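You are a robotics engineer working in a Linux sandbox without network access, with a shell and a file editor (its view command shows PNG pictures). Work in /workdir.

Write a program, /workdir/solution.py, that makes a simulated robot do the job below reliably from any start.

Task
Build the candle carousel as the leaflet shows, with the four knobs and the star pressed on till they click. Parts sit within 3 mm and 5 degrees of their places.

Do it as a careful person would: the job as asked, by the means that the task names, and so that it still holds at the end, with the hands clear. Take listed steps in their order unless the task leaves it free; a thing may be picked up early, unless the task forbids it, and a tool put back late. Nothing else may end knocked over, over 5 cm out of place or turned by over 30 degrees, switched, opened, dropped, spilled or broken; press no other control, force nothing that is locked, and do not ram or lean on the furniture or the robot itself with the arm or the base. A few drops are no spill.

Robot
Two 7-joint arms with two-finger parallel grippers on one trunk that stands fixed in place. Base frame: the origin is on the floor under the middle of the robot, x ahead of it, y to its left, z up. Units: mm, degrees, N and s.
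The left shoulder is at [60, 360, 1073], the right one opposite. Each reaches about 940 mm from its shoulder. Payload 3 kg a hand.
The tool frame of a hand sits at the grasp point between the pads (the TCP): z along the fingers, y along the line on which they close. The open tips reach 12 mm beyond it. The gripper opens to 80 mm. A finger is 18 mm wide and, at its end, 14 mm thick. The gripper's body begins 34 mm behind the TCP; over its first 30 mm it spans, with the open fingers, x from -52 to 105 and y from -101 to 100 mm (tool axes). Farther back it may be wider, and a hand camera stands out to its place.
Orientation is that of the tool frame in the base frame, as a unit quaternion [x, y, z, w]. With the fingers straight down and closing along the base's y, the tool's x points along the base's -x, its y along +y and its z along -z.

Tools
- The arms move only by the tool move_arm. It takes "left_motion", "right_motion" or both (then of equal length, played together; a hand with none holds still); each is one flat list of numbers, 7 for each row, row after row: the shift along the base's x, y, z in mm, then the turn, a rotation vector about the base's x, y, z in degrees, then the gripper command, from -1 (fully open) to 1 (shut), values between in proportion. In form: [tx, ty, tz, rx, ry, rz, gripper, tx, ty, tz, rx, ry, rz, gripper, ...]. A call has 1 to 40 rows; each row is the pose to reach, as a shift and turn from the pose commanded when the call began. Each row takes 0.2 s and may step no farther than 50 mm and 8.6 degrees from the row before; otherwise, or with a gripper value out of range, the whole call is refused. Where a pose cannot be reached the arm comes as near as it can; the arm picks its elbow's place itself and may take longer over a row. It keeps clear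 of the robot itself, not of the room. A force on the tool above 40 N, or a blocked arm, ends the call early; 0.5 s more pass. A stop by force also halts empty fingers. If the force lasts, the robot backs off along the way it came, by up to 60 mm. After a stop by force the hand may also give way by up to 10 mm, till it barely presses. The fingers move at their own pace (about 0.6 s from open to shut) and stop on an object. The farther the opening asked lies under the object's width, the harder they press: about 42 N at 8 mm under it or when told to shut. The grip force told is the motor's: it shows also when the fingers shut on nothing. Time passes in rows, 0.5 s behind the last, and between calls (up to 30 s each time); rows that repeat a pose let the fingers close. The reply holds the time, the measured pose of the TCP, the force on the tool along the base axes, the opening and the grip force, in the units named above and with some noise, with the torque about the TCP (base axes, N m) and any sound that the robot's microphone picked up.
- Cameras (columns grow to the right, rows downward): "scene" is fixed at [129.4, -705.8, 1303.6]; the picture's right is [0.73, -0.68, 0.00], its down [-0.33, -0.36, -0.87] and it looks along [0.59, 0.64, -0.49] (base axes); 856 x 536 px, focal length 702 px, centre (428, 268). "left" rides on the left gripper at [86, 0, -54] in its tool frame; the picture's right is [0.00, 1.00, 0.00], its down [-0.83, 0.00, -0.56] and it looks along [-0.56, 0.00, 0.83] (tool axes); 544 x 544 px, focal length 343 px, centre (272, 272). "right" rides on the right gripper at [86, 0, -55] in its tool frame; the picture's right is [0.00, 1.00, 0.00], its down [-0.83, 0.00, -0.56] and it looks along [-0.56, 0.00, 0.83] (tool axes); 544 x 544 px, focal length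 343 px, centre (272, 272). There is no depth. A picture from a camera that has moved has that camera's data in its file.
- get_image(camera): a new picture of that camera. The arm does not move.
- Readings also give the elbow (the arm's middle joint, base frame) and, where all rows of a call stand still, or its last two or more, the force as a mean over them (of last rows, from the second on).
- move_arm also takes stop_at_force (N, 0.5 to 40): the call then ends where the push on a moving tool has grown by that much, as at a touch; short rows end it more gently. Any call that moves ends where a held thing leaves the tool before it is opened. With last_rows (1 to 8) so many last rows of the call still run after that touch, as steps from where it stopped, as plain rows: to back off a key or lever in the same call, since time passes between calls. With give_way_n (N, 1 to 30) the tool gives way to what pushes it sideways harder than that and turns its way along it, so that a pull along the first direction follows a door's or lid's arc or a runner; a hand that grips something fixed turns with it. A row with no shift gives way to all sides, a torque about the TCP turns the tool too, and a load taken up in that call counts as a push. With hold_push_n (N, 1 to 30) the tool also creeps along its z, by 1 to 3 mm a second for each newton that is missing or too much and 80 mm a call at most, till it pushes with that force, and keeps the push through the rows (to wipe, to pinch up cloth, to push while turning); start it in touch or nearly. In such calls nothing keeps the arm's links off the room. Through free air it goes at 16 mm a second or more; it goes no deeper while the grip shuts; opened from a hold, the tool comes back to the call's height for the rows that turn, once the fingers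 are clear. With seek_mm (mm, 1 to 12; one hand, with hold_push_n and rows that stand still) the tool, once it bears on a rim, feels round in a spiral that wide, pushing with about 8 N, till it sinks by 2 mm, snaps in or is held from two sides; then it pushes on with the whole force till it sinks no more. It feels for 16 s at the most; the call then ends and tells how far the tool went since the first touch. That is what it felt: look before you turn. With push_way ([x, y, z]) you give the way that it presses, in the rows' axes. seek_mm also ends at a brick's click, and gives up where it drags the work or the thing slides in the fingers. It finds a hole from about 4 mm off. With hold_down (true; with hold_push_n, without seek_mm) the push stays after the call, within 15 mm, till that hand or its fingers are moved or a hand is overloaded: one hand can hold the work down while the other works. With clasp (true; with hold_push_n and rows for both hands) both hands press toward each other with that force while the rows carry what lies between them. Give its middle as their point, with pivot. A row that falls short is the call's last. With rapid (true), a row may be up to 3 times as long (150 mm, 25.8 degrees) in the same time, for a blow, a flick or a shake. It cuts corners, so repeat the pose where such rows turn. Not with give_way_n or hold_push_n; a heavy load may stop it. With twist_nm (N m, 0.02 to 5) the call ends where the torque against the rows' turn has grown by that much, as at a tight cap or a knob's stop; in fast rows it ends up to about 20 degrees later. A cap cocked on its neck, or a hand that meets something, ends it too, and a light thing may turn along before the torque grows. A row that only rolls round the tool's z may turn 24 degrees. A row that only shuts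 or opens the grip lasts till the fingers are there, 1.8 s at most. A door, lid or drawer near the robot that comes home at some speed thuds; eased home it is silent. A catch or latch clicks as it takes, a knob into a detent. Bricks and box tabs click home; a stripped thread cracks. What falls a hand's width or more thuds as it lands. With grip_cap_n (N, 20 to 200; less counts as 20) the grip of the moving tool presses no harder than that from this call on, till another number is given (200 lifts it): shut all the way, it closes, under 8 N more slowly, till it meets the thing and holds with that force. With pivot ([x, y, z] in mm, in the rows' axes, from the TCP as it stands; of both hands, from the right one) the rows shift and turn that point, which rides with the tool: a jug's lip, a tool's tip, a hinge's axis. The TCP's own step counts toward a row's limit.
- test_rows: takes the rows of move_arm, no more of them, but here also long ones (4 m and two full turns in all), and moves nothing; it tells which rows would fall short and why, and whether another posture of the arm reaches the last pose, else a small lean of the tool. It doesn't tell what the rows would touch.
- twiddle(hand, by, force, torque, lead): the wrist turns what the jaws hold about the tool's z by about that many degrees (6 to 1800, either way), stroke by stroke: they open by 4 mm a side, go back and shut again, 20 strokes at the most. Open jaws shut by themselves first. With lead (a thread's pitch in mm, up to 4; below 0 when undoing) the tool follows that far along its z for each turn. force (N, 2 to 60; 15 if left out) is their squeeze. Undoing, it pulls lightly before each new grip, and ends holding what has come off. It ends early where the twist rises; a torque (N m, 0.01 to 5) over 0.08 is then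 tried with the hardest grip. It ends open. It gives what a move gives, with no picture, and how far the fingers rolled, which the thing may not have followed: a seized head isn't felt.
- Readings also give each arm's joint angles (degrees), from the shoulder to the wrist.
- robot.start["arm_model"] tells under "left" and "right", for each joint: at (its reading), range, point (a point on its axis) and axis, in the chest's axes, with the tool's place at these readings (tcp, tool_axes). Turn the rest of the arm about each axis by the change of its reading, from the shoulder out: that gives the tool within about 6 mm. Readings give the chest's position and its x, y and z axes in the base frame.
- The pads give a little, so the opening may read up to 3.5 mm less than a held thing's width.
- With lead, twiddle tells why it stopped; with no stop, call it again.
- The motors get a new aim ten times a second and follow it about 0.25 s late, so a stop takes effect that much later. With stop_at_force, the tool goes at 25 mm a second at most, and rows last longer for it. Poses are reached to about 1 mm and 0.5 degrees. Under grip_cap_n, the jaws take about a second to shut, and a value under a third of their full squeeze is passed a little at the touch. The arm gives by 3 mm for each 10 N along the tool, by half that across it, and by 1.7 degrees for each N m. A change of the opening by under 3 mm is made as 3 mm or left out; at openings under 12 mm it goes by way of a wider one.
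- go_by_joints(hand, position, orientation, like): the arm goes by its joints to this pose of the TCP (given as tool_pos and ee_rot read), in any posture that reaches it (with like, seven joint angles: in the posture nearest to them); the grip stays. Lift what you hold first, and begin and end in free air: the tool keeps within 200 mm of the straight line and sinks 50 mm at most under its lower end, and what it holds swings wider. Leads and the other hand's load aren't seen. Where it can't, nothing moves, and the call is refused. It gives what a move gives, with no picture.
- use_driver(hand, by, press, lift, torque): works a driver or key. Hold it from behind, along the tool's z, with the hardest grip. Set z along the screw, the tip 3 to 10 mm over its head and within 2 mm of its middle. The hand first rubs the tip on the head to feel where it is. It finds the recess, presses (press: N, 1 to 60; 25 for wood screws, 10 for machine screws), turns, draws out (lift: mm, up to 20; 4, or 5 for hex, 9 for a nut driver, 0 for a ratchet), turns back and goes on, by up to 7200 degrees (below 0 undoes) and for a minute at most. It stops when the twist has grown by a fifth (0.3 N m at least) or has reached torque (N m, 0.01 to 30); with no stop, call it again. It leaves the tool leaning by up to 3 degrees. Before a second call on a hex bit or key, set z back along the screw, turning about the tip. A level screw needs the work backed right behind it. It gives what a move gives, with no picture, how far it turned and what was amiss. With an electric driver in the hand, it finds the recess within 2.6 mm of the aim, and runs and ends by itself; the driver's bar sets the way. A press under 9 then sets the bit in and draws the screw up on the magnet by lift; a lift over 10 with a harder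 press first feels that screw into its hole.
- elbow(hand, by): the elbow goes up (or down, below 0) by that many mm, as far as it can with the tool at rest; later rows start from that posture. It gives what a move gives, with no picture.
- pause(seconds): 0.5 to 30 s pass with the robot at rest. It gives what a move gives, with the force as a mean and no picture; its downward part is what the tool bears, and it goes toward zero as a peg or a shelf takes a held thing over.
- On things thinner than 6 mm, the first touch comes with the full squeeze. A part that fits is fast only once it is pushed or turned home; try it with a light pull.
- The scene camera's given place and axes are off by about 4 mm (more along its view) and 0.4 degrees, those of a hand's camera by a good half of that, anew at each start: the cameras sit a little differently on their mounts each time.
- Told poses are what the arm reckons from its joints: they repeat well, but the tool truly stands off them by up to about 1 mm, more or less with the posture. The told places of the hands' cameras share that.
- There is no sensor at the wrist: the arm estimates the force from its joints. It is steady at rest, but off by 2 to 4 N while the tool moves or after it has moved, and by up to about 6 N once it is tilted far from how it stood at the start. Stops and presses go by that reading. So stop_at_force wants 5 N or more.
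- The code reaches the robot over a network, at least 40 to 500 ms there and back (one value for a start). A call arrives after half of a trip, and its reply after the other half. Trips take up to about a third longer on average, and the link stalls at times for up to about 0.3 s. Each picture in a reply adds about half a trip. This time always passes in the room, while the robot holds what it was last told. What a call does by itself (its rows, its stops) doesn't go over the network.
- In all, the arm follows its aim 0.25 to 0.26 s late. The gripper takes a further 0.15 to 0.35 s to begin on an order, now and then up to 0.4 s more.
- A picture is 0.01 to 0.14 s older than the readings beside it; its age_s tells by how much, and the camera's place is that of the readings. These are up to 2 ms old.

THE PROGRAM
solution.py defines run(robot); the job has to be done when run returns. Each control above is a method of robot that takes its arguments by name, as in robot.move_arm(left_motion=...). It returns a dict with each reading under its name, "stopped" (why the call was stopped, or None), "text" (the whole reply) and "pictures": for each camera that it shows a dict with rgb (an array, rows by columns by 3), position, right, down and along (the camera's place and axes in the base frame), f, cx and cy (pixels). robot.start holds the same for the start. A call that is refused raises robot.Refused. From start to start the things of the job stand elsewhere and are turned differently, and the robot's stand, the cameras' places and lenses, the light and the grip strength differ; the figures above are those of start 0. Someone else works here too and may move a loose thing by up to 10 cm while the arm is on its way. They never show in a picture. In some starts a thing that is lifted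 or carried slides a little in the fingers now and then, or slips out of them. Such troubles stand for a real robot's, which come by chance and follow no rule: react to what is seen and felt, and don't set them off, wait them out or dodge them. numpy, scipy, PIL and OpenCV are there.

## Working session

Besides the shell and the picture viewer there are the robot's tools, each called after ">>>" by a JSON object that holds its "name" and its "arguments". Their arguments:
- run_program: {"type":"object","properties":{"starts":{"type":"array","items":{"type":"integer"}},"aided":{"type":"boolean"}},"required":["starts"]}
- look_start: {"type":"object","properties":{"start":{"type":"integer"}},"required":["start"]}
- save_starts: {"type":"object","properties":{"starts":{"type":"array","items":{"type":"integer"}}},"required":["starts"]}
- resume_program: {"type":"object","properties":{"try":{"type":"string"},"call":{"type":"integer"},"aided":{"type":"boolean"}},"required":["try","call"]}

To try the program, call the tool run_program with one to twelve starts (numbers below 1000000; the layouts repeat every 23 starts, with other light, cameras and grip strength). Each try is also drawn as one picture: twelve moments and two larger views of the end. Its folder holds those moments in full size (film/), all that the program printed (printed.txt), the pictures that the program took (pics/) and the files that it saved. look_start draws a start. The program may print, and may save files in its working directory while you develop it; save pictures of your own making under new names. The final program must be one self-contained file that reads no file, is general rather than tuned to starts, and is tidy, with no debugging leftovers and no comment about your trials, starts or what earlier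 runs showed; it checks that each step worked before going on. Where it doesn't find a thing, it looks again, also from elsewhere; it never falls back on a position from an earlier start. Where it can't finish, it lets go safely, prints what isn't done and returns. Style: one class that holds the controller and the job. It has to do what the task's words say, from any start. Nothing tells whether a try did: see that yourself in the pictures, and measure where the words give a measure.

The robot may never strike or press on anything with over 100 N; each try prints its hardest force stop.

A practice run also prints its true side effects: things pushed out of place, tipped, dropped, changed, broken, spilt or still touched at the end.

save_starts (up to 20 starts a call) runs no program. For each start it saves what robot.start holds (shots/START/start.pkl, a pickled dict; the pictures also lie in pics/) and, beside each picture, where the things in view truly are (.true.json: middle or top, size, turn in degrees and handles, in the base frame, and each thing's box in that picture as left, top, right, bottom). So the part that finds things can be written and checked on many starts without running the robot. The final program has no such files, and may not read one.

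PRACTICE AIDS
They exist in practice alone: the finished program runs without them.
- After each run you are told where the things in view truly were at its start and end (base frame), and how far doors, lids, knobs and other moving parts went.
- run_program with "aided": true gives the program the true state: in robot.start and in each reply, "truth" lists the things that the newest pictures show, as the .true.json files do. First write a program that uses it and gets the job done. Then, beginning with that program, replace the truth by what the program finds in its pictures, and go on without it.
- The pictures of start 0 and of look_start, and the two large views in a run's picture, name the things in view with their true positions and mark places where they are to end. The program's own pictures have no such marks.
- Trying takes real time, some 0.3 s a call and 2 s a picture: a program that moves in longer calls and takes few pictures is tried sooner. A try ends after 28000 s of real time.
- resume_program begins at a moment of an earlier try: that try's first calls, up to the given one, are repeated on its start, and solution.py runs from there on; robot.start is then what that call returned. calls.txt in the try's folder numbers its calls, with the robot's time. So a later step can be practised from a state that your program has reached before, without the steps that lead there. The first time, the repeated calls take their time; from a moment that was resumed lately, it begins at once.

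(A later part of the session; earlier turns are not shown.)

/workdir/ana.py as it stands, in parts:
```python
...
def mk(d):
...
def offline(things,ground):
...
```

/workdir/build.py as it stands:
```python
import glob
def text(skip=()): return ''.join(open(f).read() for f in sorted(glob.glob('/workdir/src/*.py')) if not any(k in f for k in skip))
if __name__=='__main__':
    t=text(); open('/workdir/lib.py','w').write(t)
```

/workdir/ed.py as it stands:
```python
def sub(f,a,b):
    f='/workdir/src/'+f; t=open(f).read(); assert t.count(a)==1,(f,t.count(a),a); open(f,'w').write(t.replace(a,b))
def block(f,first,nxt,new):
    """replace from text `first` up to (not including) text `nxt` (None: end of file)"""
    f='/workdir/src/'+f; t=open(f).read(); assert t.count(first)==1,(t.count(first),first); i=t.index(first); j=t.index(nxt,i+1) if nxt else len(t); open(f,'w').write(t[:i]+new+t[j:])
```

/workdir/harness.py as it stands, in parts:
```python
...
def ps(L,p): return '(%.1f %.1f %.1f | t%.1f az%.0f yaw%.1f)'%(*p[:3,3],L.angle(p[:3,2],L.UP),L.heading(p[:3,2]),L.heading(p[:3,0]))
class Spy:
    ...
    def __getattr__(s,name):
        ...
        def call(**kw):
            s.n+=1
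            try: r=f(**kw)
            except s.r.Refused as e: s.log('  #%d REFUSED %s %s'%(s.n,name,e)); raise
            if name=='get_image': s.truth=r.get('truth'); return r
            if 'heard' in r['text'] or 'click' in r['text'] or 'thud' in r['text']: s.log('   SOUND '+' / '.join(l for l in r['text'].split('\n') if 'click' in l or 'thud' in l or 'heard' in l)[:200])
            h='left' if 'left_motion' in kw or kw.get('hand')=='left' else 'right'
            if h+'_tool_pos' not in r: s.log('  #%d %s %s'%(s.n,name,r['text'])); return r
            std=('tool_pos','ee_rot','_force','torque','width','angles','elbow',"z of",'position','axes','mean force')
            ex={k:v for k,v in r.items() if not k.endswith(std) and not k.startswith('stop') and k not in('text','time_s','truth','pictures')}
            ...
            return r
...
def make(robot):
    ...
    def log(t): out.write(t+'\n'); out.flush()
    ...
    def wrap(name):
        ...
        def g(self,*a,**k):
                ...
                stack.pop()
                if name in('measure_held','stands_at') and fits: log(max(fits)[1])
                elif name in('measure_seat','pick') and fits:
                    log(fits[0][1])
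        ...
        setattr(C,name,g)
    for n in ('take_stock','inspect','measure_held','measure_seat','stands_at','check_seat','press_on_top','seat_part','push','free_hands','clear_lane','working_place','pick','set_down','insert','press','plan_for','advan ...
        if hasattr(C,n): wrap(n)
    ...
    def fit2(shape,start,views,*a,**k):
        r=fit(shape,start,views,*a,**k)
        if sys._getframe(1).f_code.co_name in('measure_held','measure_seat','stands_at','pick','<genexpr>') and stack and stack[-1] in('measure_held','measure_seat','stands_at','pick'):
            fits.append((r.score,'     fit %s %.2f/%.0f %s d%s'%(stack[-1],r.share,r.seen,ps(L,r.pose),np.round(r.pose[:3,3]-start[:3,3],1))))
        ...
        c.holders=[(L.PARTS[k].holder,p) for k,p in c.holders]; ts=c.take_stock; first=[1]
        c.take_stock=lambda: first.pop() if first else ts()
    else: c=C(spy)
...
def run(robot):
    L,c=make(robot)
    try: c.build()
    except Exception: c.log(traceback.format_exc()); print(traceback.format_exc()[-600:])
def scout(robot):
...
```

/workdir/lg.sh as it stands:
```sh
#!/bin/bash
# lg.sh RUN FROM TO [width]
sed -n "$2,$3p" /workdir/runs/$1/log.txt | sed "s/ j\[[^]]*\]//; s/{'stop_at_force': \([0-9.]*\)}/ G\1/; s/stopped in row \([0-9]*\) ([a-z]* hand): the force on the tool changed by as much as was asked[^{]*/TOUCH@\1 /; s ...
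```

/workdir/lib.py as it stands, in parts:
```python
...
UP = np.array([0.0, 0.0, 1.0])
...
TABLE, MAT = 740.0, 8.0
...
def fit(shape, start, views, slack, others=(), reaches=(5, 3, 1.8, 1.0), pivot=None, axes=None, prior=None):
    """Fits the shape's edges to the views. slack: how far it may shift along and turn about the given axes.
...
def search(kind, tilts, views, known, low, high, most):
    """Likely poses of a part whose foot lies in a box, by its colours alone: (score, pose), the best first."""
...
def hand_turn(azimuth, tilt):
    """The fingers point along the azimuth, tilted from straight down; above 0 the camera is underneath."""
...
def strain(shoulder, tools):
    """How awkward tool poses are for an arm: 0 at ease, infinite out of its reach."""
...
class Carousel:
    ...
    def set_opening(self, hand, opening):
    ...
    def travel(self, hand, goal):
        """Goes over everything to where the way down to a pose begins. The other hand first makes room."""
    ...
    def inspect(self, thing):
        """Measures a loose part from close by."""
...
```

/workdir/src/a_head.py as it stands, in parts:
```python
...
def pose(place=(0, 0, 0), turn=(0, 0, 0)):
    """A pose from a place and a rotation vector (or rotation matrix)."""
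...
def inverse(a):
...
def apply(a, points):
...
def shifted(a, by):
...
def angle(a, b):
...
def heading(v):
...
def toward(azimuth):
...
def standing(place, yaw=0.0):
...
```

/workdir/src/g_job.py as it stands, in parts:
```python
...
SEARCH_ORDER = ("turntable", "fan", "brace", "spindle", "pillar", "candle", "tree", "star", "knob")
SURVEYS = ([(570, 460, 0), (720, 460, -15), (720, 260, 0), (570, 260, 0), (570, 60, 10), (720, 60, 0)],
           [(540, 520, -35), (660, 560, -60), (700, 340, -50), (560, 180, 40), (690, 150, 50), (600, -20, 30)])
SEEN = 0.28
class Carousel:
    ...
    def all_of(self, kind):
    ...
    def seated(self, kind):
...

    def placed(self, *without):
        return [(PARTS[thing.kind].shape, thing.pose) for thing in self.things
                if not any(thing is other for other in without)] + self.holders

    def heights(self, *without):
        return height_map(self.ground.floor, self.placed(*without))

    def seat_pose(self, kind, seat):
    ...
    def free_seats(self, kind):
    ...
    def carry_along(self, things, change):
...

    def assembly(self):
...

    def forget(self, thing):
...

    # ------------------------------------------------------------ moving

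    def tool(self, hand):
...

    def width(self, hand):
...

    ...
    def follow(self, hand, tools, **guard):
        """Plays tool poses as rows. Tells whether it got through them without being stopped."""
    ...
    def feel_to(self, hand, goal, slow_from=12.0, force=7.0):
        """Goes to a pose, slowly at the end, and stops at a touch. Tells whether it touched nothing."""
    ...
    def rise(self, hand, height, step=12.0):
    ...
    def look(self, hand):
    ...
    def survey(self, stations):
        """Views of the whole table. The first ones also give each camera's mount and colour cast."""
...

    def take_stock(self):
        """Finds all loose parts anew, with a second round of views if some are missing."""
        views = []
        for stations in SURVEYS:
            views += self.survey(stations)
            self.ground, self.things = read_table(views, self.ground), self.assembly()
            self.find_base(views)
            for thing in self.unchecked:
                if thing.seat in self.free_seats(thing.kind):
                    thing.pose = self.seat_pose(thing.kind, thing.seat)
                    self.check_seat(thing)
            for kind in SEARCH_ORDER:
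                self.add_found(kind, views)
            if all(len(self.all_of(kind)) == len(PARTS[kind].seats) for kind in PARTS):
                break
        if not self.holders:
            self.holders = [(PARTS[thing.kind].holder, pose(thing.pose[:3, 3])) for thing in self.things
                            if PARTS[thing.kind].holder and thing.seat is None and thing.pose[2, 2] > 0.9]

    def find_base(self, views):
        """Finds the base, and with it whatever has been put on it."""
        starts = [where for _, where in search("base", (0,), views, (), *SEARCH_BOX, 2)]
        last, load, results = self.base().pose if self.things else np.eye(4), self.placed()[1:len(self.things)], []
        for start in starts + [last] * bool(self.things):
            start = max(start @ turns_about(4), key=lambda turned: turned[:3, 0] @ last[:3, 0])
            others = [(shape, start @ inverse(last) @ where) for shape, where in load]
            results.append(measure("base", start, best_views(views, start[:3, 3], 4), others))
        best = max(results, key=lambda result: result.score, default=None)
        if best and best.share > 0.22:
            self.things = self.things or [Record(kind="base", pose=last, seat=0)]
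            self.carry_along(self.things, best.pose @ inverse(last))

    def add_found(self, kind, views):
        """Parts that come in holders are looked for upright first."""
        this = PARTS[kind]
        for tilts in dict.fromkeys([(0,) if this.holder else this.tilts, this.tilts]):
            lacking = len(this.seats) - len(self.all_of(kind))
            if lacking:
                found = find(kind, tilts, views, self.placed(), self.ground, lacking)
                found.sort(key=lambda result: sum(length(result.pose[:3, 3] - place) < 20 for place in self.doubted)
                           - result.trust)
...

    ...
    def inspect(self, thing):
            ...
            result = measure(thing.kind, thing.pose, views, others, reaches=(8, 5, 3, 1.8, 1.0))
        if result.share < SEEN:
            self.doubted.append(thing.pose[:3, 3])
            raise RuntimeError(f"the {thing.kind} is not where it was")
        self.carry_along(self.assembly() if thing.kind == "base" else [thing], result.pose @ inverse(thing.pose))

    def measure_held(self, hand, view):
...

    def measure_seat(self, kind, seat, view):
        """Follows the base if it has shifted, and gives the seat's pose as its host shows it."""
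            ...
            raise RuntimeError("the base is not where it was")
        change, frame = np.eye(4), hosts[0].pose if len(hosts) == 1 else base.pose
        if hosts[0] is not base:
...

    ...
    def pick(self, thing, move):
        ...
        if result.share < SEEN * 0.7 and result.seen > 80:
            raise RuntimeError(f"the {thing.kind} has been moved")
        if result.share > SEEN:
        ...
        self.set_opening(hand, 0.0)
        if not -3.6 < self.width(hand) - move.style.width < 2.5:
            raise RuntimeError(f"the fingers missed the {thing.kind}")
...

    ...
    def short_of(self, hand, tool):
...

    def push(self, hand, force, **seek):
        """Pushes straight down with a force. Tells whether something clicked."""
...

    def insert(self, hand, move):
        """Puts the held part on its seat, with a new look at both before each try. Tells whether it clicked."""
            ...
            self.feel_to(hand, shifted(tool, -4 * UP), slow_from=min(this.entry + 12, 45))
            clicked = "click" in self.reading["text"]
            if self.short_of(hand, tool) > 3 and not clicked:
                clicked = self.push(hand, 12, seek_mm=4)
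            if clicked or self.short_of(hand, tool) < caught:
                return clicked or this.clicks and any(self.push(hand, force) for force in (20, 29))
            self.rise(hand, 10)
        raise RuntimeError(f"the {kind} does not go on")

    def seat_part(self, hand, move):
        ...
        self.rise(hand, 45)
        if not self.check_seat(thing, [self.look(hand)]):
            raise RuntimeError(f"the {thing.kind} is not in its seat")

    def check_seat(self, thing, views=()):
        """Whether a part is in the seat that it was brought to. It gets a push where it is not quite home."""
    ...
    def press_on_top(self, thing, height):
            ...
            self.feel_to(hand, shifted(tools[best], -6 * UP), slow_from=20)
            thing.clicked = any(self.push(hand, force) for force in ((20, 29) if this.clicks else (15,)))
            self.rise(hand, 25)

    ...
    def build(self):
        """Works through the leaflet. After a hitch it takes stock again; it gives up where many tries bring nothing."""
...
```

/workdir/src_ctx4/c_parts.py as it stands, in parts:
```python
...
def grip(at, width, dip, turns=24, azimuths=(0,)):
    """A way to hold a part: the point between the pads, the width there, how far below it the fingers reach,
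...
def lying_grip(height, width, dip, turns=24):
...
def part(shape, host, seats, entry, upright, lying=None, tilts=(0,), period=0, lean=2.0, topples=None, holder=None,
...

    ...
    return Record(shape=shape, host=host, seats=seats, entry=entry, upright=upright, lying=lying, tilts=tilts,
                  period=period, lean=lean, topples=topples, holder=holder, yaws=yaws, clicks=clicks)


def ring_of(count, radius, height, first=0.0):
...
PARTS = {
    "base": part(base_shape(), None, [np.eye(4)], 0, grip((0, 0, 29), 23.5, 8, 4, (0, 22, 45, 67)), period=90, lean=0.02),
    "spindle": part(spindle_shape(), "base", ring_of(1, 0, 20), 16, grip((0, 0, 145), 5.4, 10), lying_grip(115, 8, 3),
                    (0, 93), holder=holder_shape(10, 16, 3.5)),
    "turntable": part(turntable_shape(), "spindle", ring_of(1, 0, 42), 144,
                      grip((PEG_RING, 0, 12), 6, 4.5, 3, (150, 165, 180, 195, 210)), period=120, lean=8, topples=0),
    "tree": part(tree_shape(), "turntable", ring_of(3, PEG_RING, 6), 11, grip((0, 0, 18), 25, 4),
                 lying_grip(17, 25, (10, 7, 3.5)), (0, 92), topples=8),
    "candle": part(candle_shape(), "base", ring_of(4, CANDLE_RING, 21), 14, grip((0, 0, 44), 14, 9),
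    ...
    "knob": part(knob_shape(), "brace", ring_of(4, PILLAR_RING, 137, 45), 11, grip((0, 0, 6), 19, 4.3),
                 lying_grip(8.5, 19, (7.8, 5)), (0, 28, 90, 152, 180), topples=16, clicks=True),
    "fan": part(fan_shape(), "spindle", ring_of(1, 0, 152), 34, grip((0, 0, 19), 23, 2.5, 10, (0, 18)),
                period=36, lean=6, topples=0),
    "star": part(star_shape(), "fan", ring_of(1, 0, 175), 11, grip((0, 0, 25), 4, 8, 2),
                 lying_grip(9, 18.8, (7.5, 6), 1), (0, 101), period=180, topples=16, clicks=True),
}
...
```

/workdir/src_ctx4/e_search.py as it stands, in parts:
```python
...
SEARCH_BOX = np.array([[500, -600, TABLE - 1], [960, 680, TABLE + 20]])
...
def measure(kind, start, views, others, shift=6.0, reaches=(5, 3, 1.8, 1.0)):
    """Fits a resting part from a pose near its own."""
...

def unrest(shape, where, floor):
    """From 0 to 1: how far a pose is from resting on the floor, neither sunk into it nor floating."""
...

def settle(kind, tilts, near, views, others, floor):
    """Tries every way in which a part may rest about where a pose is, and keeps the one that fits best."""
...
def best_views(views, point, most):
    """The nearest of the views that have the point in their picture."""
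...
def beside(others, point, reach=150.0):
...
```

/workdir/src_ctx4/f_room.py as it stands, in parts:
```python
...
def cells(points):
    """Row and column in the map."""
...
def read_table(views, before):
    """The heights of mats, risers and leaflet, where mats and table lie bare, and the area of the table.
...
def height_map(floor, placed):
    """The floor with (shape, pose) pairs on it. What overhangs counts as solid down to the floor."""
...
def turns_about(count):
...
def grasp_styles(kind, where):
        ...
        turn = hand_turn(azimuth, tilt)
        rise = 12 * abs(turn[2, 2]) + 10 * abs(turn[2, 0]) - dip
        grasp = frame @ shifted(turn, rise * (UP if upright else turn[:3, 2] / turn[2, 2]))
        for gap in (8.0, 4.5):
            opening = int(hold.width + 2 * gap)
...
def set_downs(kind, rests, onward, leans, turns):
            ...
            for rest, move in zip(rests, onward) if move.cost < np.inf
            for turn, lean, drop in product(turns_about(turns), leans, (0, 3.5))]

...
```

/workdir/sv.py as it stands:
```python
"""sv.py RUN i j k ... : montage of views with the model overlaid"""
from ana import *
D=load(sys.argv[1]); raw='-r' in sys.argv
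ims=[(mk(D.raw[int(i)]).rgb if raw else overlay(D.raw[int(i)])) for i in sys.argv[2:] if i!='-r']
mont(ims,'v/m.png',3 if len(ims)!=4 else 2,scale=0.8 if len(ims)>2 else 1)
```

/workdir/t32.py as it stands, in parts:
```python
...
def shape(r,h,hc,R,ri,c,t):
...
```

```bash
cd /workdir && python - <<'EOF'
import re,glob,collections
for f in sorted(glob.glob('runs/01[01]_start*/log.txt'))+['runs/009_start2/log.txt']:
    L=open(f).read().split('\n'); W=collections.defaultdict(list); kind=None;S=collections.defaultdict(list)
    for i,l in enumerate(L):
        m=re.match(r'\s*> pick (\w+)\(',l)
        if m: kind=m.group(1); n=0
        if kind and ' n3 d(0.0 0.0 0.0) ' in l:
            W[kind].append(float(re.search(r' w([\d.]+) ',l).group(1))); kind=None
    print(f,dict(W))
EOF
grep -h "< stands_at\|> check_seat" runs/011_start[25]/log.txt | sed 's/(.*//; s/ *> check_seat /\n/; s/ *< stands_at / /; s/\(\.[0-9]\)[0-9]*/\1/' | tr -d '\n' | sed 's/\([a-z]\+\)/\n\1/g' | tr '\n' ';'; echo; grep -h -A3 "push .* 12 " runs/011_start*/log.txt | grep seek_mm | sed 's/ j\[[^]]*\]//; s/d(0.0 0.0 0.0){[^}]*}//' | cut -c1-250
```

```text
runs/010_start2/log.txt {'base': [23.6], 'spindle': [5.6], 'turntable': [4.7], 'tree': [23.6, 23.6, 23.2, 23.2, 23.6, 23.2, 23.2]}
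runs/010_start8/log.txt {'tree': [23.5, 23.8, 23.8, 23.7, 23.8, 23.4, 23.8, 23.4], 'base': [23.8], 'spindle': [5.6], 'turntable': [4.8]}
runs/011_start2/log.txt {'base': [23.6], 'spindle': [5.6], 'turntable': [4.7], 'tree': [23.6, 23.2, 23.6], 'candle': [13.9, 13.9, 13.9, 13.9], 'pillar': [16.4, 16.4, 16.4, 16.4], 'brace': [14.9], 'knob': [17.7, 18.0, 18.0, 17.7], 'fan': [22.3], 'star': [14.6, 14.6, 14.6]}
runs/011_start5/log.txt {'base': [24.0], 'spindle': [5.6], 'turntable': [4.8], 'tree': [23.2, 23.2, 23.6], 'candle': [14.0, 13.6, 13.6, 14.0], 'pillar': [16.4, 16.4, 16.4, 16.4], 'brace': [15.2], 'knob': [17.6, 18.0, 17.6, 18.0, 16.0]}
runs/011_start8/log.txt {'tree': [23.4, 23.8, 23.8, 23.8], 'base': [23.8], 'spindle': [5.6], 'turntable': [4.6], 'candle': [13.8, 13.9, 14.1, 14.1], 'pillar': [16.3]}
runs/009_start2/log.txt {'base': [23.6], 'spindle': [5.6], 'turntable': [5.0], 'tree': [23.6, 23.2, 23.2], 'candle': [13.9, 13.9, 13.6, 13.9], 'pillar': [16.4, 16.4, 16.4, 16.4], 'brace': [14.9], 'knob': [0.0]}
;spindle 4.1 1.3;turntable 2.2;tree -1.3;tree -0.8;tree -0.7;candle -0.5;candle 1.3;candle 0.7;candle 3.1 -0.3;pillar 0.1;pillar -0.9;pillar 0.0;pillar 0.4;brace 1.2;knob 1.3;knob 1.0;knob 0.9;knob 1.6;fan 4.5 2.2;spindle -0.6;turntable 2.6 1.5;tree -1.0;tree -1.0;tree -0.8;candle -0.9;candle 0.1;candle 5.7 1.9;candle 3.0 -0.8;pillar 0.0;pillar -0.8;pillar -0.1;pillar 0.2;brace 1.8;knob 1.2;knob 1.5;knob 1.0
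  #103 283s r n2  -> [637.3, 12.4, 812.7] F[1.4, -1.0, 2.8] w23.2 stopped in row 2 (right hand): it sank and bears again, or is held from two sides; the commanded pose is now the measured one {'the right tool went since the first touch': [0.3, 0.9, -
  #124 338s l n2  -> [670.8, 63.9, 813.1] F[-0.3, -0.3, 3.2] w23.2 stopped in row 2 (left hand): it sank and bears again, or is held from two sides; the commanded pose is now the measured one {'the left tool went since the first touch': [-0.4, -0.6, 
  #164 458s l n2  -> [719.5, 39.3, 808.8] F[-4.8, -5.6, 9.1] w13.6  {'the left tool went since the first touch': [-2.3, -0.8, -5.2]}
  #183 517s r n2  -> [647.7, 126.6, 822.6] F[-0.5, -1.9, 7.8] w13.9  {'the right tool went since the first touch': [0.3, -0.8, -0.1]}
  #189 534s r n2  -> [640.1, 123.1, 807.9] F[0.3, -0.4, -0.1] w13.9 stopped in row 2 (right hand): it sank and bears again, or is held from two sides; the commanded pose is now the measured one {'the right tool went since the first touch': [-5.3, -2.
  #280 746s r n2  -> [589.9, 93.2, 865.3] F[1.1, -1.5, 7.7] w16.4  {'the right tool went since the first touch': [-0.3, 0.0, -2.6]}
  #298 797s r n2  -> [586.6, -6.3, 865.5] F[-0.3, -0.1, 7.7] w16.4  {'the right tool went since the first touch': [-0.4, -0.2, -2.3]}
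  #333 899s r n2  -> [689.6, 90.5, 893.2] F[1.4, -1.5, 6.7] w17.7  {'the right tool went since the first touch': [-1.1, -0.1, -0.4]}
  #360 985s r n2  -> [685.2, -10.7, 891.6] F[0.2, -0.4, 7.4] w18.0  {'the right tool went since the first touch': [-0.5, -1.0, -0.7]}
  #439 1202s l n2  -> [637.7, 43.8, 923.4] F[-2.8, 0.6, 6.4] w22.3  {'the left tool went since the first touch': [-0.2, 0.6, -0.8]}
  #101 298s r n2  -> [673.3, 50.9, 812.2] F[1.6, -2.6, 2.1] w23.2 stopped in row 2 (right hand): it sank and bears again, or is held from two sides; the commanded pose is now the measured one {'the right tool went since the first touch': [-1.8, 0.8, 
  #122 357s l n2  -> [614.9, 39.4, 818.9] F[0.4, 0.9, 2.1] w22.8 stopped in row 2 (left hand): it sank and bears again, or is held from two sides; the commanded pose is now the measured one {'the left tool went since the first touch': [0.0, -0.8, -12
  #141 407s l n2  -> [632.1, 97.2, 813.6] F[-1.2, -1.4, 0.5] w23.6 stopped in row 2 (left hand): it sank and bears again, or is held from two sides; the commanded pose is now the measured one {'the left tool went since the first touch': [-1.4, -0.8, 
  #179 513s l n2  -> [640.0, 144.5, 808.5] F[0.5, 0.3, -2.1] w13.6 stopped in row 2 (left hand): it sank and bears again, or is held from two sides; the commanded pose is now the measured one {'the left tool went since the first touch': [-0.2, 0.2, -
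  #219 607s r n2  -> [559.0, 61.3, 807.5] F[2.3, -0.9, 0.3] w14.0 stopped in row 2 (right hand): it sank and bears again, or is held from two sides; the commanded pose is now the measured one {'the right tool went since the first touch': [0.2, 0.3, -
  #359 1007s r n2  -> [690.7, 113.7, 892.7] F[2.1, 0.9, 6.8] w17.6  {'the right tool went since the first touch': [-0.9, -0.1, -0.5]}
  #79 252s l n2  -> [640.7, 60.2, 917.1] F[-1.0, -0.7, 9.2] w5.4  {'the left tool went since the first touch': [0.7, 0.5, -1.1]}
  #125 394s r n2  -> [650.7, 28.2, 812.8] F[-0.5, 2.3, 4.5] w23.8 stopped in row 2 (right hand): it sank and bears again, or is held from two sides; the commanded pose is now the measured one {'the right tool went since the first touch': [0.0, -0.1, 
  #224 675s r n2  -> [631.4, -20.0, 806.6] F[-1.3, -6.8, 10.5] w13.8  {'the right tool went since the first touch': [-7.6, -0.1, -9.0]}
  #302 910s r n2  -> [552.3, 61.0, 808.4] F[0.4, 1.1, 1.8] w14.1 stopped in row 2 (right hand): it sank and bears again, or is held from two sides; the commanded pose is now the measured one {'the right tool went since the first touch': [-0.1, -0.2, 
```

```bash
cd /workdir && cat > /tmp/e2.py <<'EOF'
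import sys; sys.path.insert(0,'/workdir')
from ed import *
# seats, grips
sub('c_parts.py','ring_of(1, 0, 152), 34','ring_of(1, 0, 154), 33')
sub('c_parts.py','ring_of(1, 0, 175), 11','ring_of(1, 0, 176.5), 11')
sub('c_parts.py','lying_grip(8.5, 19, (7.8, 5))','lying_grip(11, 19, 8.7)')
sub('c_parts.py','lying_grip(9, 18.8, (7.5, 6), 1)','lying_grip(4.5, 16, 8.3, 1)')
sub('c_parts.py','lying_grip(17, 25, (10, 7, 3.5))','lying_grip(22, 25, (10, 7))')
sub('c_parts.py','grip((0, 0, 18), 25, 4)','grip((0, 0, 18), 25, 4)')
sub('f_room.py','''        rise = 12 * abs(turn[2, 2]) + 10 * abs(turn[2, 0]) - dip
        grasp = frame @ shifted(turn, rise * (UP if upright else turn[:3, 2] / turn[2, 2]))
''','''        grasp = frame @ shifted(turn, (12 * abs(turn[2, 2]) + 10 * abs(turn[2, 0]) - dip) * UP)
''')
sub('f_room.py','leans, (0, 3.5))]','leans, (0, 3.5, 7, 10))]')
# resting on the floor
block('e_search.py','def unrest(','def settle(','''def sinking(shape, where, floor):
    """How deep a pose lies in the floor: the least and the most that the floor's steps leave open."""
    points = apply(where, shape.skin)
    under = np.array([floor[cells(points + 4 * toward(azimuth))] for azimuth in range(0, 360, 90)])
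    return (under.min(0) - points[:, 2]).max(), (under.max(0) - points[:, 2]).max()


def unrest(shape, where, floor):
    """From 0 to 1: how far a pose is from resting on the floor, neither sunk into it nor floating."""
    least, most = sinking(shape, where, floor)
    return float(np.clip((max(least, -most - 1) - 2) / 4, 0, 1))


def rested(shape, where, floor):
    """A pose that nearly rests on the floor, made to rest on it."""
    least, _ = sinking(shape, where, floor)
    return shifted(where, least * UP) if -2.5 < least < 4 else where


''')
sub('g_job.py','''        if result.share < SEEN:
            self.doubted.append(thing.pose[:3, 3])
            raise RuntimeError(f"the {thing.kind} is not where it was")
        self.carry_along(self.assembly() if thing.kind == "base" else [thing], result.pose @ inverse(thing.pose))
''','''        if result.share < SEEN:
            self.doubt(thing, "is not where it was")
        where = rested(this.shape, result.pose, self.ground.floor) if this.lying and not this.holder else result.pose
        self.carry_along(self.assembly() if thing.kind == "base" else [thing], where @ inverse(thing.pose))
''')
sub('g_job.py','''    # ------------------------------------------------------------ moving
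''','''    def doubt(self, thing, why):
        """Gives up a step because of a part, which then has to be found anew."""
        self.doubted.append(thing.pose[:3, 3])
        if thing.seat is None:
            self.forget(thing)
        raise RuntimeError(f"the {thing.kind} {why}")

    # ------------------------------------------------------------ moving
''')
sub('g_job.py','''    def placed(self, *without):
        return [(PARTS[thing.kind].shape, thing.pose) for thing in self.things
                if not any(thing is other for other in without)] + self.holders

    def heights(self, *without):
        return height_map(self.ground.floor, self.placed(*without))
''','''    def placed(self, *without):
        return [(PARTS[thing.kind].shape, thing.pose) for thing in self.things
                if not any(thing is other for other in without)]

    def heights(self, *without):
        return height_map(self.ground.floor, self.placed(*without) + self.holders)
''')
block('g_job.py','    def take_stock(','    def add_found(','''    def take_stock(self):
        """Checks the parts that are known and finds the others, with a second round of views if some are missing."""
        views, known = [], [thing for thing in self.things if thing.seat is None]
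        for stations in SURVEYS:
            views += self.survey(stations)
            self.ground, self.things = read_table(views, self.ground), self.assembly()
            self.find_base(views)
            self.things += known
            self.things = [thing for thing in self.things if thing.seat is not None or self.still_there(thing, views)]
            for thing in self.unchecked:
                if thing.seat in self.free_seats(thing.kind):
                    thing.pose = self.seat_pose(thing.kind, thing.seat)
                    self.check_seat(thing)
            for kind in SEARCH_ORDER:
                self.add_found(kind, views)
            if all(len(self.all_of(kind)) >= len(PARTS[kind].seats) for kind in PARTS):
                break
        if not self.holders:
            self.holders = [(PARTS[thing.kind].holder, pose(thing.pose[:3, 3])) for thing in self.things
                            if PARTS[thing.kind].holder and thing.seat is None and thing.pose[2, 2] > 0.9]

    def still_there(self, thing, views):
        """Whether the views show a loose part where it was, or hide that place."""
        middle = apply(thing.pose, PARTS[thing.kind].shape.middle)
        result = measure(thing.kind, thing.pose, best_views(views, middle, 4), beside(self.placed(thing), middle))
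        return result.share > 0.22 or result.seen < 60

    def find_base(self, views):
        """Finds the base, and with it whatever has been put on it."""
        starts = [where for _, where in search("base", (0,), views, (), *SEARCH_BOX, 2)]
        last, load, results = self.base().pose if self.things else np.eye(4), self.placed()[1:], []
        for start in starts + [last] * bool(self.things):
            start = max(start @ turns_about(4), key=lambda turned: turned[:3, 0] @ last[:3, 0])
            others = [(shape, start @ inverse(last) @ where) for shape, where in load]
            results.append(measure("base", start, best_views(views, start[:3, 3], 4), others))
        best = max(results, key=lambda result: result.score, default=None)
        if best and best.share > 0.22:
            self.things = self.things or [Record(kind="base", pose=last, seat=0)]
            self.carry_along(self.things, best.pose @ inverse(last))

''')
sub('g_job.py','''            if lacking:
''','''            if lacking > 0:
''')
block('g_job.py','    def measure_seat(','        change, frame = np.eye(4)','''    def follow_base(self, view):
        """Follows the base, and all that is on it, if a view shows it shifted a little."""
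        base = self.base()
        result = max((fit(PARTS["base"].shape, base.pose, [view], (slack, slack, 0.7, 0.02, 0.02, slack), self.placed(base), reaches)
                      for slack, reaches in ((2, (5, 3, 1.8, 1.0)), (6, (18, 10, 5, 2.5, 1.0)))), key=lambda option: option.score)
        if result.share > SEEN:
            self.carry_along(self.assembly(), result.pose @ inverse(base.pose))
        return result.share > SEEN or result.seen < 300

    def measure_seat(self, kind, seat, view):
        """The seat's pose as its host shows it."""
        if not self.follow_base(view):
            raise RuntimeError("the base is not where it was")
        base, hosts = self.base(), self.seated(PARTS[kind].host)
''')
sub('g_job.py','''            raise RuntimeError(f"the {thing.kind} has been moved")''','''            self.doubt(thing, "has been moved")''')
sub('g_job.py','if not -3.6 < self.width(hand) - move.style.width < 2.5:','if not -2.6 < self.width(hand) - move.style.width < 2.5:')
block('g_job.py','    def push(','    def insert(','''    def snapped(self):
        return any(sound in self.reading.get("heard", "") for sound in ("snap", "click"))

    def push(self, hand, *forces):
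        """Pushes straight down with each force in turn until something snaps in. Tells whether it did."""
        for force in forces:
            bearing = max(self.reading[hand.name + "_force"][2], 0)
            self.feel_to(hand, shifted(self.tool(hand), -(force + 10) * UP), slow_from=50, force=max(force - bearing, 5))
            if self.snapped():
                return True
        return False

''')
sub('g_job.py','''            clicked = "click" in self.reading["text"]
            if self.short_of(hand, tool) > 3 and not clicked:
                clicked = self.push(hand, 12, seek_mm=4)
            if clicked or self.short_of(hand, tool) < caught:
                return clicked or this.clicks and any(self.push(hand, force) for force in (20, 29))
            self.rise(hand, 10)
''','''            if self.short_of(hand, tool) > min(caught, 9.5):
                self.follow(hand, [self.tool(hand)] * 2, hold_push_n=12, push_way=[0, 0, -1], seek_mm=4)
            if self.short_of(hand, tool) < caught:
                return self.snapped() or self.push(hand, *this.pushes)
            self.rise(hand, 18)
''')
sub('g_job.py','''        if not self.check_seat(thing, [self.look(hand)]):
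''','''        view, expected = self.look(hand), self.base().pose
        self.follow_base(view)
        self.carry_along([thing], self.base().pose @ inverse(expected))
        if not self.check_seat(thing, [view]):
''')
sub('g_job.py','''any(self.push(hand, force) for force in ((20, 29) if this.clicks else (15,)))''','''self.push(hand, 20, 30)''')
sub('c_parts.py','yaws=yaws, clicks=clicks)','yaws=yaws, clicks=clicks,\n                  pushes=(20, 30) if clicks else (13,))')
EOF
python /tmp/e2.py && python build.py && python - <<'EOF'
t=open('/workdir/harness.py').read()
t=t.replace("""c.take_stock=lambda: first.pop() if first else ts()""","""c.take_stock=lambda: first.pop() if first else ts(); c.unchecked=c.unchecked or []; c.resumed=True""")
t=t.replace("""    try: c.build()
    except Exception: c.log""","""    try:
        if getattr(c,'resumed',0) and os.path.exists('/workdir/exp.py'):
            g={}; exec(open('/workdir/exp.py').read(),dict(vars(L),ps=lambda p:ps(L,p)),g); g['experiment'](c)
        else: c.build()
    except Exception: c.log""")
t=t.replace("'measure_held','measure_seat','stands_at','check_seat'","'measure_held','follow_base','measure_seat','stands_at','check_seat'")
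t=t.replace("if name in('measure_held','stands_at') and fits","if name in('measure_held','stands_at','follow_base','measure_seat') and fits").replace("elif name in('measure_seat','pick') and fits","elif name in('pick',) and fits")
t=t.replace("stack[-1] in('measure_held','measure_seat','stands_at','pick')","stack[-1] in('measure_held','measure_seat','stands_at','pick','follow_base')")
t=t.replace("if 'heard' in r['text'] or 'click' in r['text'] or 'thud' in r['text']: s.log('   SOUND '+' / '.join(l for l in r['text'].split('\\n') if 'click' in l or 'thud' in l or 'heard' in l)[:200])","pass")
open('/workdir/harness.py','w').write(t)
EOF
cat > t36.py <<'EOF'
from ana import *
# follow_base with displaced priors
import time
for run,ids in (('011_start8',(61,62,94,127)),('011_start2',(20,32,50,53,56,75,92,95,115))):
    D=load(run)
    for i in ids:
        d=D.raw[i]
        if 'seat_part' not in d['stack']: continue
        out=[]
        for sh in ((0,0,0),(7,0,0),(0,-7,0),(-6,6,0),(0,12,0)):
            v=mk(d); c=offline(d['things'],D.stocks[0][1])
            if d['held']: v.blockers.append((PARTS[d['held'][0]].shape,d['tool']@d['held'][1]))
            b0=c.base().pose.copy(); c.carry_along(c.assembly(),pose(sh)); t=time.time(); ok=c.follow_base(v)
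            out.append('%s%s'%(np.round(c.base().pose[:3,3]-b0[:3,3],1),'' if ok else '!'))
        print(run,i,d['held'] and d['held'][0],' '.join(out),'%.1fs'%(time.time()-t))
EOF
python t36.py
```

```text
011_start8 61 candle [-0.3  1.8 -0.2] [-0.3  1.8 -0.3] [-0.3  1.8 -0.2] [-0.3  1.8 -0.2] [-0.3  1.8 -0.2] 0.1s
011_start8 62 None [-7.  -1.7 -0.3] [-7.  -1.7 -0.4] [-7.  -1.7 -0.4] [-6.9 -1.6 -0.3] [-7.  -1.7 -0.3] 0.2s
011_start8 94 candle [ 1.6 -0.4  0.8] [ 1.6 -0.4  0.8] [ 1.5 -0.4  0.8] [ 1.6 -0.4  0.8] [ 1.6 -0.4  0.8] 0.1s
011_start8 127 pillar [ 0.5 -1.3 -0.4] [ 0.5 -1.3 -0.4] [ 0.5 -1.2 -0.5] [ 0.5 -1.4 -0.3] [ 0.6 -1.3 -0.4] 0.1s
011_start2 20 spindle [ 0.1 -0.  -1.1] [ 0.1 -0.  -1.1] [ 0.1 -0.  -1.1] [ 0.1 -0.  -1.1] [ 0.1 -0.  -1.1] 0.1s
011_start2 32 tree [-0.1  0.3  1.6] [-0.1  0.2  1.6] [-0.1  0.2  1.6] [-0.1  0.2  1.6] [-0.2  0.4  1.7] 0.1s
011_start2 53 candle [-1.5 -4.4  5.1] [-0.7 -2.5  2.7] [-1.5 -4.4  5.1] [-1.6 -4.4  5.2] [ 0.4  0.3 -0.9] 0.1s
011_start2 75 pillar [-0.1  1.2  0.1] [-0.1  1.2  0. ] [-0.1  1.2  0. ] [-0.1  1.2 -0.1] [-0.1  1.2  0.1] 0.1s
011_start2 95 knob [-0.2 -1.   0.4] [-0.3 -1.8  0.6] [-0.2 -0.9  0.4] [-0.2 -0.4  0.6] [ 0.  -0.2 -0.5] 0.2s
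011_start2 115 fan [-0.3  1.1 -0.3] [-0.3  1.  -0.3] [-0.4  1.2  0.1] [-0.4  1.2  0. ] [-0.3  1.1 -0.6] 0.2s
```

```bash
cd /workdir && grep -n "view 5[0-6] " runs/011_start2/log.txt | head; ./lg.sh 011_start2 372 440 170; python sv.py 011_start2 49 52 53
```

```text
389:    view 50 (698.9 -318.0 844.0 | t179.6 az-137 yaw165.0)
395:    view 51 (699.8 -317.2 836.3 | t179.9 az-162 yaw-179.8)
404:    view 52 (647.0 128.4 849.0 | t179.6 az-110 yaw-140.1)
418:    view 53 (647.4 126.5 832.3 | t179.3 az0 yaw-140.6)
435:    view 54 (639.7 122.9 852.4 | t178.4 az25 yaw-140.2)
450:    view 55 (699.7 -185.8 843.4 | t179.9 az35 yaw-119.8)
452:    view 56 (699.4 -185.2 844.3 | t179.9 az82 yaw164.8)
     fit stands_at 0.84/238 (718.9 38.7 760.5 | t0.6 az47 yaw-35.5) d[-1.8 -1.7 -3.9]
   < stands_at -0.5601617093683444
  < check_seat True
STATE call 167
> advance candle  [798]
 < plan_for move[0.0 arm1 seat2 open30 pick(699.2 -251.3 796.9 | t179.1 az-6 yaw-180.0) put(646.6 129.5 807.4 | t180.0 az-149 yaw-140.2)]
 < plan_for move[0.0 arm1 seat2 open30 pick(699.1 -185.2 796.1 | t179.7 az-4 yaw-165.0) put(646.6 129.5 807.4 | t180.0 az-149 yaw-140.2)]
 < plan_for move[0.0 arm1 seat2 open30 pick(699.4 -317.3 796.3 | t179.8 az-42 yaw-180.0) put(646.6 129.5 807.4 | t180.0 az-149 yaw-140.2)]
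 > inspect candle(699.5 -317.5 749.3 | t0.2 az138 yaw0.0)  [800]
  #168 470s l n24 d(-269.9 405.7 202.4) -> [450.7, 449.9, 1050.4] F[-2.0, 1.7, -1.4] w29.8  
  #169 474s r n17 d(248.8 132.2 -205.3) -> [699.6, -317.5, 844.4] F[-0.2, -0.2, 0.6] w80.0  
    view 49 (699.5 -317.4 844.3 | t179.7 az105 yaw-120.1)
  #171 478s r n16 d(-0.2 0.1 -0.1) -> [699.1, -317.6, 844.4] F[0.9, 0.5, 0.0] w80.0  
    view 50 (698.9 -318.0 844.0 | t179.6 az-137 yaw165.0)
   = candle(699.8 -317.8 747.8 | t0.2 az107 yaw-0.0)
 < plan_for move[0.0 arm1 seat2 open30 pick(699.8 -317.7 794.8 | t179.8 az-73 yaw180.0) put(646.6 129.5 807.4 | t180.0 az-149 yaw-140.2)]
 > pick candle(699.8 -317.8 747.8 | t0.2 az107 yaw-0.0) [819]
  #173 482s r n8 d(0.7 -0.1 -8.3) -> [700.0, -317.1, 836.6] F[0.1, 0.2, -0.3] w30.1  
    view 51 (699.8 -317.2 836.3 | t179.9 az-162 yaw-179.8)
  #175 486s r n16 d(0.2 -0.5 -41.8) G7.0 -> [700.2, -318.0, 794.6] F[-0.1, -1.5, 0.0] w30.1  
  #176 487s r n3 d(0.0 0.0 0.0) -> [700.1, -318.0, 794.8] F[-0.1, -1.9, 0.2] w13.9  
     fit pick 0.88/211 (700.2 -317.6 747.8 | t0.1 az153 yaw0.0) d[0.4 0.2 0. ]
  #177 489s r n6 d(0.0 0.0 22.0) -> [699.5, -318.1, 816.4] F[1.2, -1.1, -2.0] w13.9  
 > seat_part right [836]
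  > insert right [836]
  #178 495s r n27 d(-52.9 447.6 34.5) -> [646.8, 130.2, 850.8] F[0.5, -1.1, 0.0] w13.9  
  #179 496s r n1 d(-0.2 -0.7 -1.4) G7.0 -> [647.1, 128.6, 849.3] F[-0.6, 0.3, -0.3] w13.9  
    view 52 (647.0 128.4 849.0 | t179.6 az-110 yaw-140.1)
     fit measure_held 0.81/331 (646.4 127.7 802.8 | t1.0 az46 yaw39.9) d[-0.5 -0.4  0.8]
   < measure_held True
     fit measure_seat 0.32/1824 (638.8 44.9 734.7 | t0.1 az42 yaw-95.7) d[-0.2 -3.  -4.7]
   < measure_seat (647.0 126.5 755.6 | t0.1 az42 yaw-95.7)
  #181 499s r n6 d(0.1 -2.0 -26.4) G7.0 -> [647.0, 127.0, 822.9] F[-0.4, -0.2, -0.3] w13.9  
  #182 500s r n21 d(0.2 -0.4 -25.0) G7.0 -> [647.1, 127.0, 822.9] F[0.2, -0.7, -0.5] w13.9 TOUCH@4 
   > push right 12  [859]
  #183 517s r n2 d(0.0 0.0 0.0){'hold_push_n': 12, 'push_way': [0, 0, -1], 'seek_mm': 4} -> [647.7, 126.6, 822.6] F[-0.5, -1.9, 7.8] w13.9  {'the right tool went since th
   < push False
  #184 518s r n2 d(0.0 0.0 10.0) -> [646.2, 126.0, 826.8] F[0.5, -0.6, -0.4] w13.9  
  #185 519s r n2 d(1.0 0.6 5.1) G7.0 -> [647.3, 126.7, 832.5] F[0.0, -0.4, -0.4] w13.9  
    view 53 (647.4 126.5 832.3 | t179.3 az0 yaw-140.6)
     fit measure_held 0.73/334 (648.5 127.0 784.1 | t1.0 az-155 yaw39.4) d[1.1 0.9 3.1]
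   < measure_held True
     fit measure_seat 0.34/1874 (638.7 43.5 736.2 | t0.1 az52 yaw-94.8) d[-0.2 -1.4  1.5]
   < measure_seat (645.6 125.2 757.1 | t0.1 az52 yaw-94.8)
  #187 521s r n2 d(-2.1 -1.8 -7.9) G7.0 -> [645.3, 125.2, 824.7] F[-0.3, -0.6, -0.5] w13.9  
  #188 523s r n21 d(-0.1 -0.3 -25.1) G7.0 -> [645.2, 125.3, 822.7] F[0.2, -0.8, 1.7] w13.9 TOUCH@5 
   > push right 12  [933]
  #189 534s r n2 d(0.0 0.0 0.0){'hold_push_n': 12, 'push_way': [0, 0, -1], 'seek_mm': 4} -> [640.1, 123.1, 807.9] F[0.3, -0.4, -0.1] w13.9 it sank and bears again, or is 
   < push False
  < insert False
  #190 536s r n3 d(0.0 0.0 0.0) -> [640.1, 123.1, 807.9] F[-0.6, -0.6, -0.3] w30.1  
  < let_go (640.6 123.0 761.4 | t0.6 az91 yaw39.8)
  #191 537s r n5 d(0.0 0.0 45.0) -> [640.0, 123.1, 852.9] F[-0.7, -0.9, 0.2] w30.1  
    view 54 (639.7 122.9 852.4 | t178.4 az25 yaw-140.2)
  > check_seat candle(645.6 125.2 757.1 | t0.1 az52 yaw39.8) .  [980]
   > stands_at candle(645.6 125.2 757.1 | t0.1 az52 yaw39.8) .  [980]
     fit stands_at 0.86/204 (641.8 124.1 758.5 | t0.4 az140 yaw39.8) d[-3.8 -1.1 -2.6]
   < stands_at 1.3520578539929602
  < check_seat True
```

View /workdir/v/m.png

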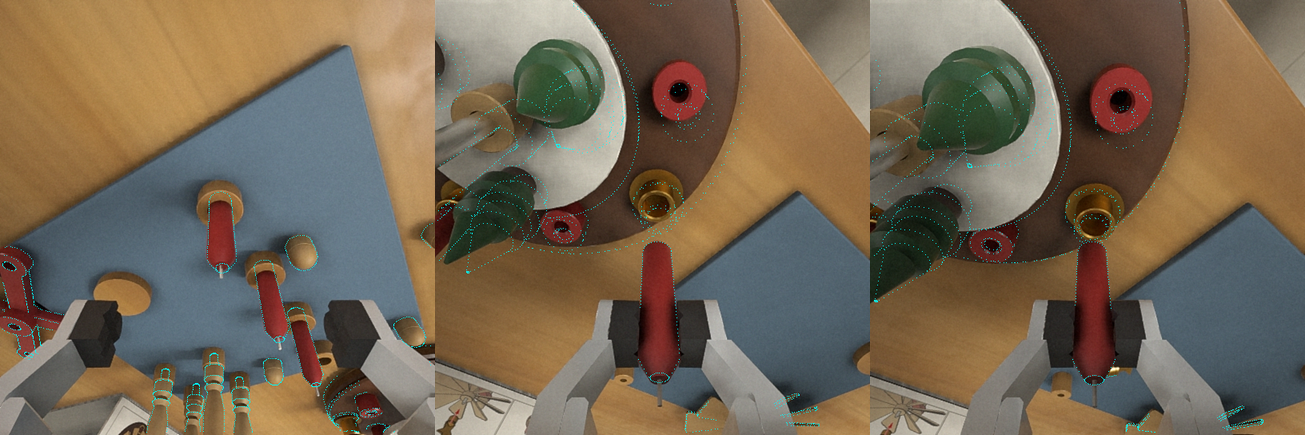

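```bash
cd /workdir && cat > /tmp/e3.py <<'EOF'
import sys; sys.path.insert(0,'/workdir')
from ed import *
block('g_job.py','    def follow_base(','    def measure_seat(','''    def follow_base(self, view):
        """Follows the base, and all that is on it, if a view shows it shifted a little."""
        base = self.base()
        result = max((fit(PARTS["base"].shape, standing((*base.pose[:2, 3], TABLE), heading(base.pose[:3, 0]) + yaw), [view],
                          (5, 5, 0.02, 0.01, 0.01, 5), self.placed(base), (reach, 5, 2.5, 1.0))
                      for yaw, reach in ((0, 5), (0, 16), (-5, 12), (5, 12))), key=lambda option: option.score)
        if result.share > SEEN:
            self.carry_along(self.assembly(), result.pose @ inverse(base.pose))
        return result.share > SEEN or result.seen < 300

''')
EOF
python /tmp/e3.py && python build.py && cat > t36.py <<'EOF'
from ana import *
import time
for run,ids in (('011_start8',(61,62,94,127)),('011_start2',(20,32,52,53,54,57,75,92,95,96,115))):
    D=load(run)
    for i in ids:
        d=D.raw[i]
        if 'seat_part' not in d['stack']: continue
        out=[]
        for sh,yw in (((0,0,0),0),((7,0,0),3),((0,-7,0),-3),((0,12,0),0)):
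            v=mk(d); c=offline(d['things'],D.stocks[0][1])
            if d['held']: v.blockers.append((PARTS[d['held'][0]].shape,d['tool']@d['held'][1]))
            b0=c.base().pose.copy(); c.carry_along(c.assembly(),pose(sh)@b0@standing((0,0,0),yw)@inverse(b0)); t=time.time(); ok=c.follow_base(v)
            b=c.base().pose; out.append('(%.1f %.1f %.1f y%.1f)%s'%(*b[:3,3],heading(b[:3,0]),'' if ok else '!'))
        tr=[t for t in d['truth'] or [] if 'base' in t['name']]
        print(run[-1],i,d['held'] and d['held'][0],' '.join(out),tr and (tr[0].get('middle'),tr[0].get('turn',tr[0].get('turned'))))
print(tr)
EOF
python t36.py
```

```text
8 61 candle (639.4 61.7 740.0 y-90.5) (639.4 61.8 740.0 y-90.4) (639.4 61.7 740.0 y-90.5) (639.4 61.8 740.0 y-90.4) (None, None)
8 62 None (632.4 59.9 740.0 y-90.6) (632.5 59.9 740.0 y-90.6) (632.4 59.9 740.0 y-90.6) (632.5 59.9 740.0 y-90.6) (None, None)
8 94 candle (633.5 59.4 740.0 y-90.5) (633.5 59.4 740.0 y-90.5) (633.4 59.4 740.0 y-90.5) (633.5 59.4 740.0 y-90.5) (None, None)
8 127 pillar (632.0 58.0 740.0 y-90.4) (631.9 58.2 740.0 y-90.5) (631.9 58.1 740.0 y-90.4) (631.9 58.0 740.0 y-90.4) (None, None)
2 20 spindle (639.8 47.5 740.0 y-95.1) (639.8 47.5 740.0 y-95.1) (639.8 47.5 740.0 y-95.1) (639.8 47.6 740.0 y-95.2) (None, None)
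2 32 tree (639.9 47.0 739.9 y-95.2) (639.9 47.0 739.9 y-95.2) (639.9 47.0 739.9 y-95.1) (640.0 58.9 738.0 y-95.2)! (None, None)
2 52 candle (636.7 40.5 740.0 y-92.3) (636.7 40.4 740.0 y-92.4) (636.7 40.5 740.0 y-92.3) (639.0 59.8 739.4 y-95.2)! (None, None)
2 53 candle (637.3 40.5 740.0 y-92.3) (637.3 40.5 740.0 y-92.3) (637.2 40.5 740.0 y-92.3) (638.8 56.9 734.7 y-95.7)! (None, None)
2 54 None (636.8 40.5 740.0 y-92.4) (636.8 40.5 740.0 y-92.3) (636.8 40.5 740.0 y-92.3) (636.9 40.5 740.0 y-92.3) (None, None)
2 75 pillar (637.2 41.9 740.0 y-92.1) (637.1 41.9 740.0 y-92.1) (637.2 41.9 740.0 y-92.1) (637.1 41.9 740.0 y-92.1) (None, None)
2 95 knob (636.7 40.5 740.0 y-91.7) (636.8 40.0 740.0 y-91.2) (636.6 40.8 740.0 y-91.8) (636.7 40.6 740.0 y-91.7) (None, None)
2 96 None (637.1 40.7 740.0 y-91.7) (637.1 40.0 740.0 y-91.1) (637.0 41.0 740.0 y-91.6) (636.9 52.7 739.5 y-91.9)! (None, None)
2 115 fan (637.6 43.1 740.0 y-91.7) (637.6 43.1 740.0 y-91.7) (637.5 43.2 740.0 y-91.7) (637.7 43.0 740.0 y-91.8) (None, None)
[{'name': 'carousel base', 'centre': [638.0, 41.0, 758.0], 'size': [202.0, 202.0, 36.0], 'yaw': -92.0, 'tilt': 0, 'foot_top_z': [740.0, 776.0]}]
```

```bash
cd /workdir && cat > exp.py <<'EOF'
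def experiment(c):
    star=c.all_of('star')[0]; hand=c.hands[0]
    for h,tilt,dip,opening in ((11,0,6.0,44),(28,0,3.6,50),(27,34,3.9,50),(22,34,4.5,50)):
        c.inspect(star)
        tipped=angle(star.pose[:3,2],UP); rolled=heading(star.pose[2])-90
        frame=standing((0,0,h),rolled)@pose(turn=(-tipped,0,0)); opts=[]
        for az in (90,270):
            turn=hand_turn(az,tilt); g=star.pose@frame@shifted(turn,(12*abs(turn[2,2])+10*abs(turn[2,0])-dip)*UP)
            opts.append((g[:3,2]@star.pose[:3,2]+ (0 if tilt else 0.01*float(strain(hand.shoulder,g))),g))
        g=min(opts,key=lambda o:o[0])[1]
        hand.opening=opening; c.travel(hand,shifted(g,20*UP)); c.feel_to(hand,shifted(g,-4*UP),force=5)
        c.log('EXP h%d tilt%d planned z %.1f touch z %.1f'%(h,tilt,g[2,3],c.tool(hand)[2,3]))
        c.rise(hand,1.5); c.set_opening(hand,0.0); c.log('EXP width %.1f'%c.width(hand)); c.look(hand)
        c.rise(hand,15,5.0); c.look(hand); c.log('EXP width lifted %.1f'%c.width(hand))
        c.feel_to(hand,shifted(c.tool(hand),-15*UP),force=5); c.set_opening(hand,opening); c.rise(hand,40)
    c.build()
EOF
echo '["011_start2",447]' > resume.json
```

```text
(no output)
```

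>>> {"name": "resume_program", "arguments": {"try": "011_start2", "call": 447, "aided": true}}

```text
start 2: the program ran to its end; ended at 1561 s after 160 calls; force stops 0; side effects: none; picture: runs/012_start2/film.png
truly, at the start (base frame, mm): carousel base middle [713.0, 48.0, 758.0], turned -95.0 degrees; steel spindle middle [825.0, 235.0, 833.0], turned -90.0 degrees; white turntable middle [583.0, 438.0, 763.0], turned -49.0 degrees; fir tree middle [679.0, 218.0, 775.0], turned 125.0 degrees; fir tree middle [617.0, 201.0, 775.0], turned 109.0 degrees; fir tree middle [660.0, 331.0, 775.0], turned 149.0 degrees; turned pillar middle [855.0, -110.0, 814.0], turned -90.0 degrees; turned pillar middle [855.0, -165.0, 814.0], turned -90.0 degrees; turned pillar middle [795.0, -110.0, 814.0], turned -90.0 degrees; turned pillar middle [795.0, -165.0, 814.0], turned -90.0 degrees; red cross brace middle [905.0, -305.0, 754.0], turned -138.0 degrees; little red candle middle [700.0, -120.0, 778.0], turned -90.0 degrees; little red candle middle [700.0, -186.0, 778.0], turned -90.0 degrees; little red candle middle [700.0, -252.0, 778.0], turned -90.0 degrees; little red candle middle [700.0, -318.0, 778.0], turned -90.0 degrees; fan wheel middle [818.0, 429.0, 759.0], turned -125.0 degrees
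truly, at the end (base frame, mm): carousel base middle [638.0, 41.0, 758.0], turned -92.0 degrees; steel spindle middle [638.0, 41.0, 843.0], turned -123.0 degrees; white turntable middle [638.0, 41.0, 795.0], turned 3.0 degrees; fir tree middle [667.0, 59.0, 815.0], turned 16.0 degrees; fir tree middle [640.0, 8.0, 815.0], turned 161.0 degrees; fir tree middle [609.0, 56.0, 815.0], turned 106.0 degrees; turned pillar middle [587.0, -6.0, 824.0], turned -44.0 degrees; turned pillar middle [591.0, 92.0, 824.0], turned -105.0 degrees; turned pillar middle [685.0, -10.0, 824.0], turned -30.0 degrees; turned pillar middle [689.0, 89.0, 824.0], turned -12.0 degrees; red cross brace middle [638.0, 42.0, 877.0], turned -137.0 degrees; little red candle middle [719.0, 39.0, 791.0], turned -91.0 degrees; little red candle middle [635.0, -40.0, 791.0], turned -64.0 degrees; little red candle middle [557.0, 44.0, 791.0], turned -47.0 degrees; little red candle middle [641.0, 122.0, 791.0], turned -51.0 degrees; fan wheel middle [638.0, 41.0, 905.0], turned 177.0 degrees
Hitch: the star is not where it was
Hitch: the star is not where it was
Hitch: the star is not where it was
 File "/workdir/harness.py", line 103, in run
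    g={}; exec(open('/workdir/exp.py').read(),dict(vars(L),ps=lambda p:ps(L,p)),g); g['experiment'](c)
                                                                                    ~~~~~~~~~~~~~~~^^^
  File "<string>", line 16, in experiment
  File "/workdir/runs/012_start2/lib_used.py", line 1588, in build
    self.free_hands()
    ~~~~~~~~~~~~~~~^^
  File "/workdir/harness.py", line 51, in g
    if hitches[0]>MAXH+1: raise KeyError('too many hitches')
                          ^^^^^^^^^^^^^^^^^^^^^^^^^^^^^^^^^^
KeyError: 'too many hitches'
```

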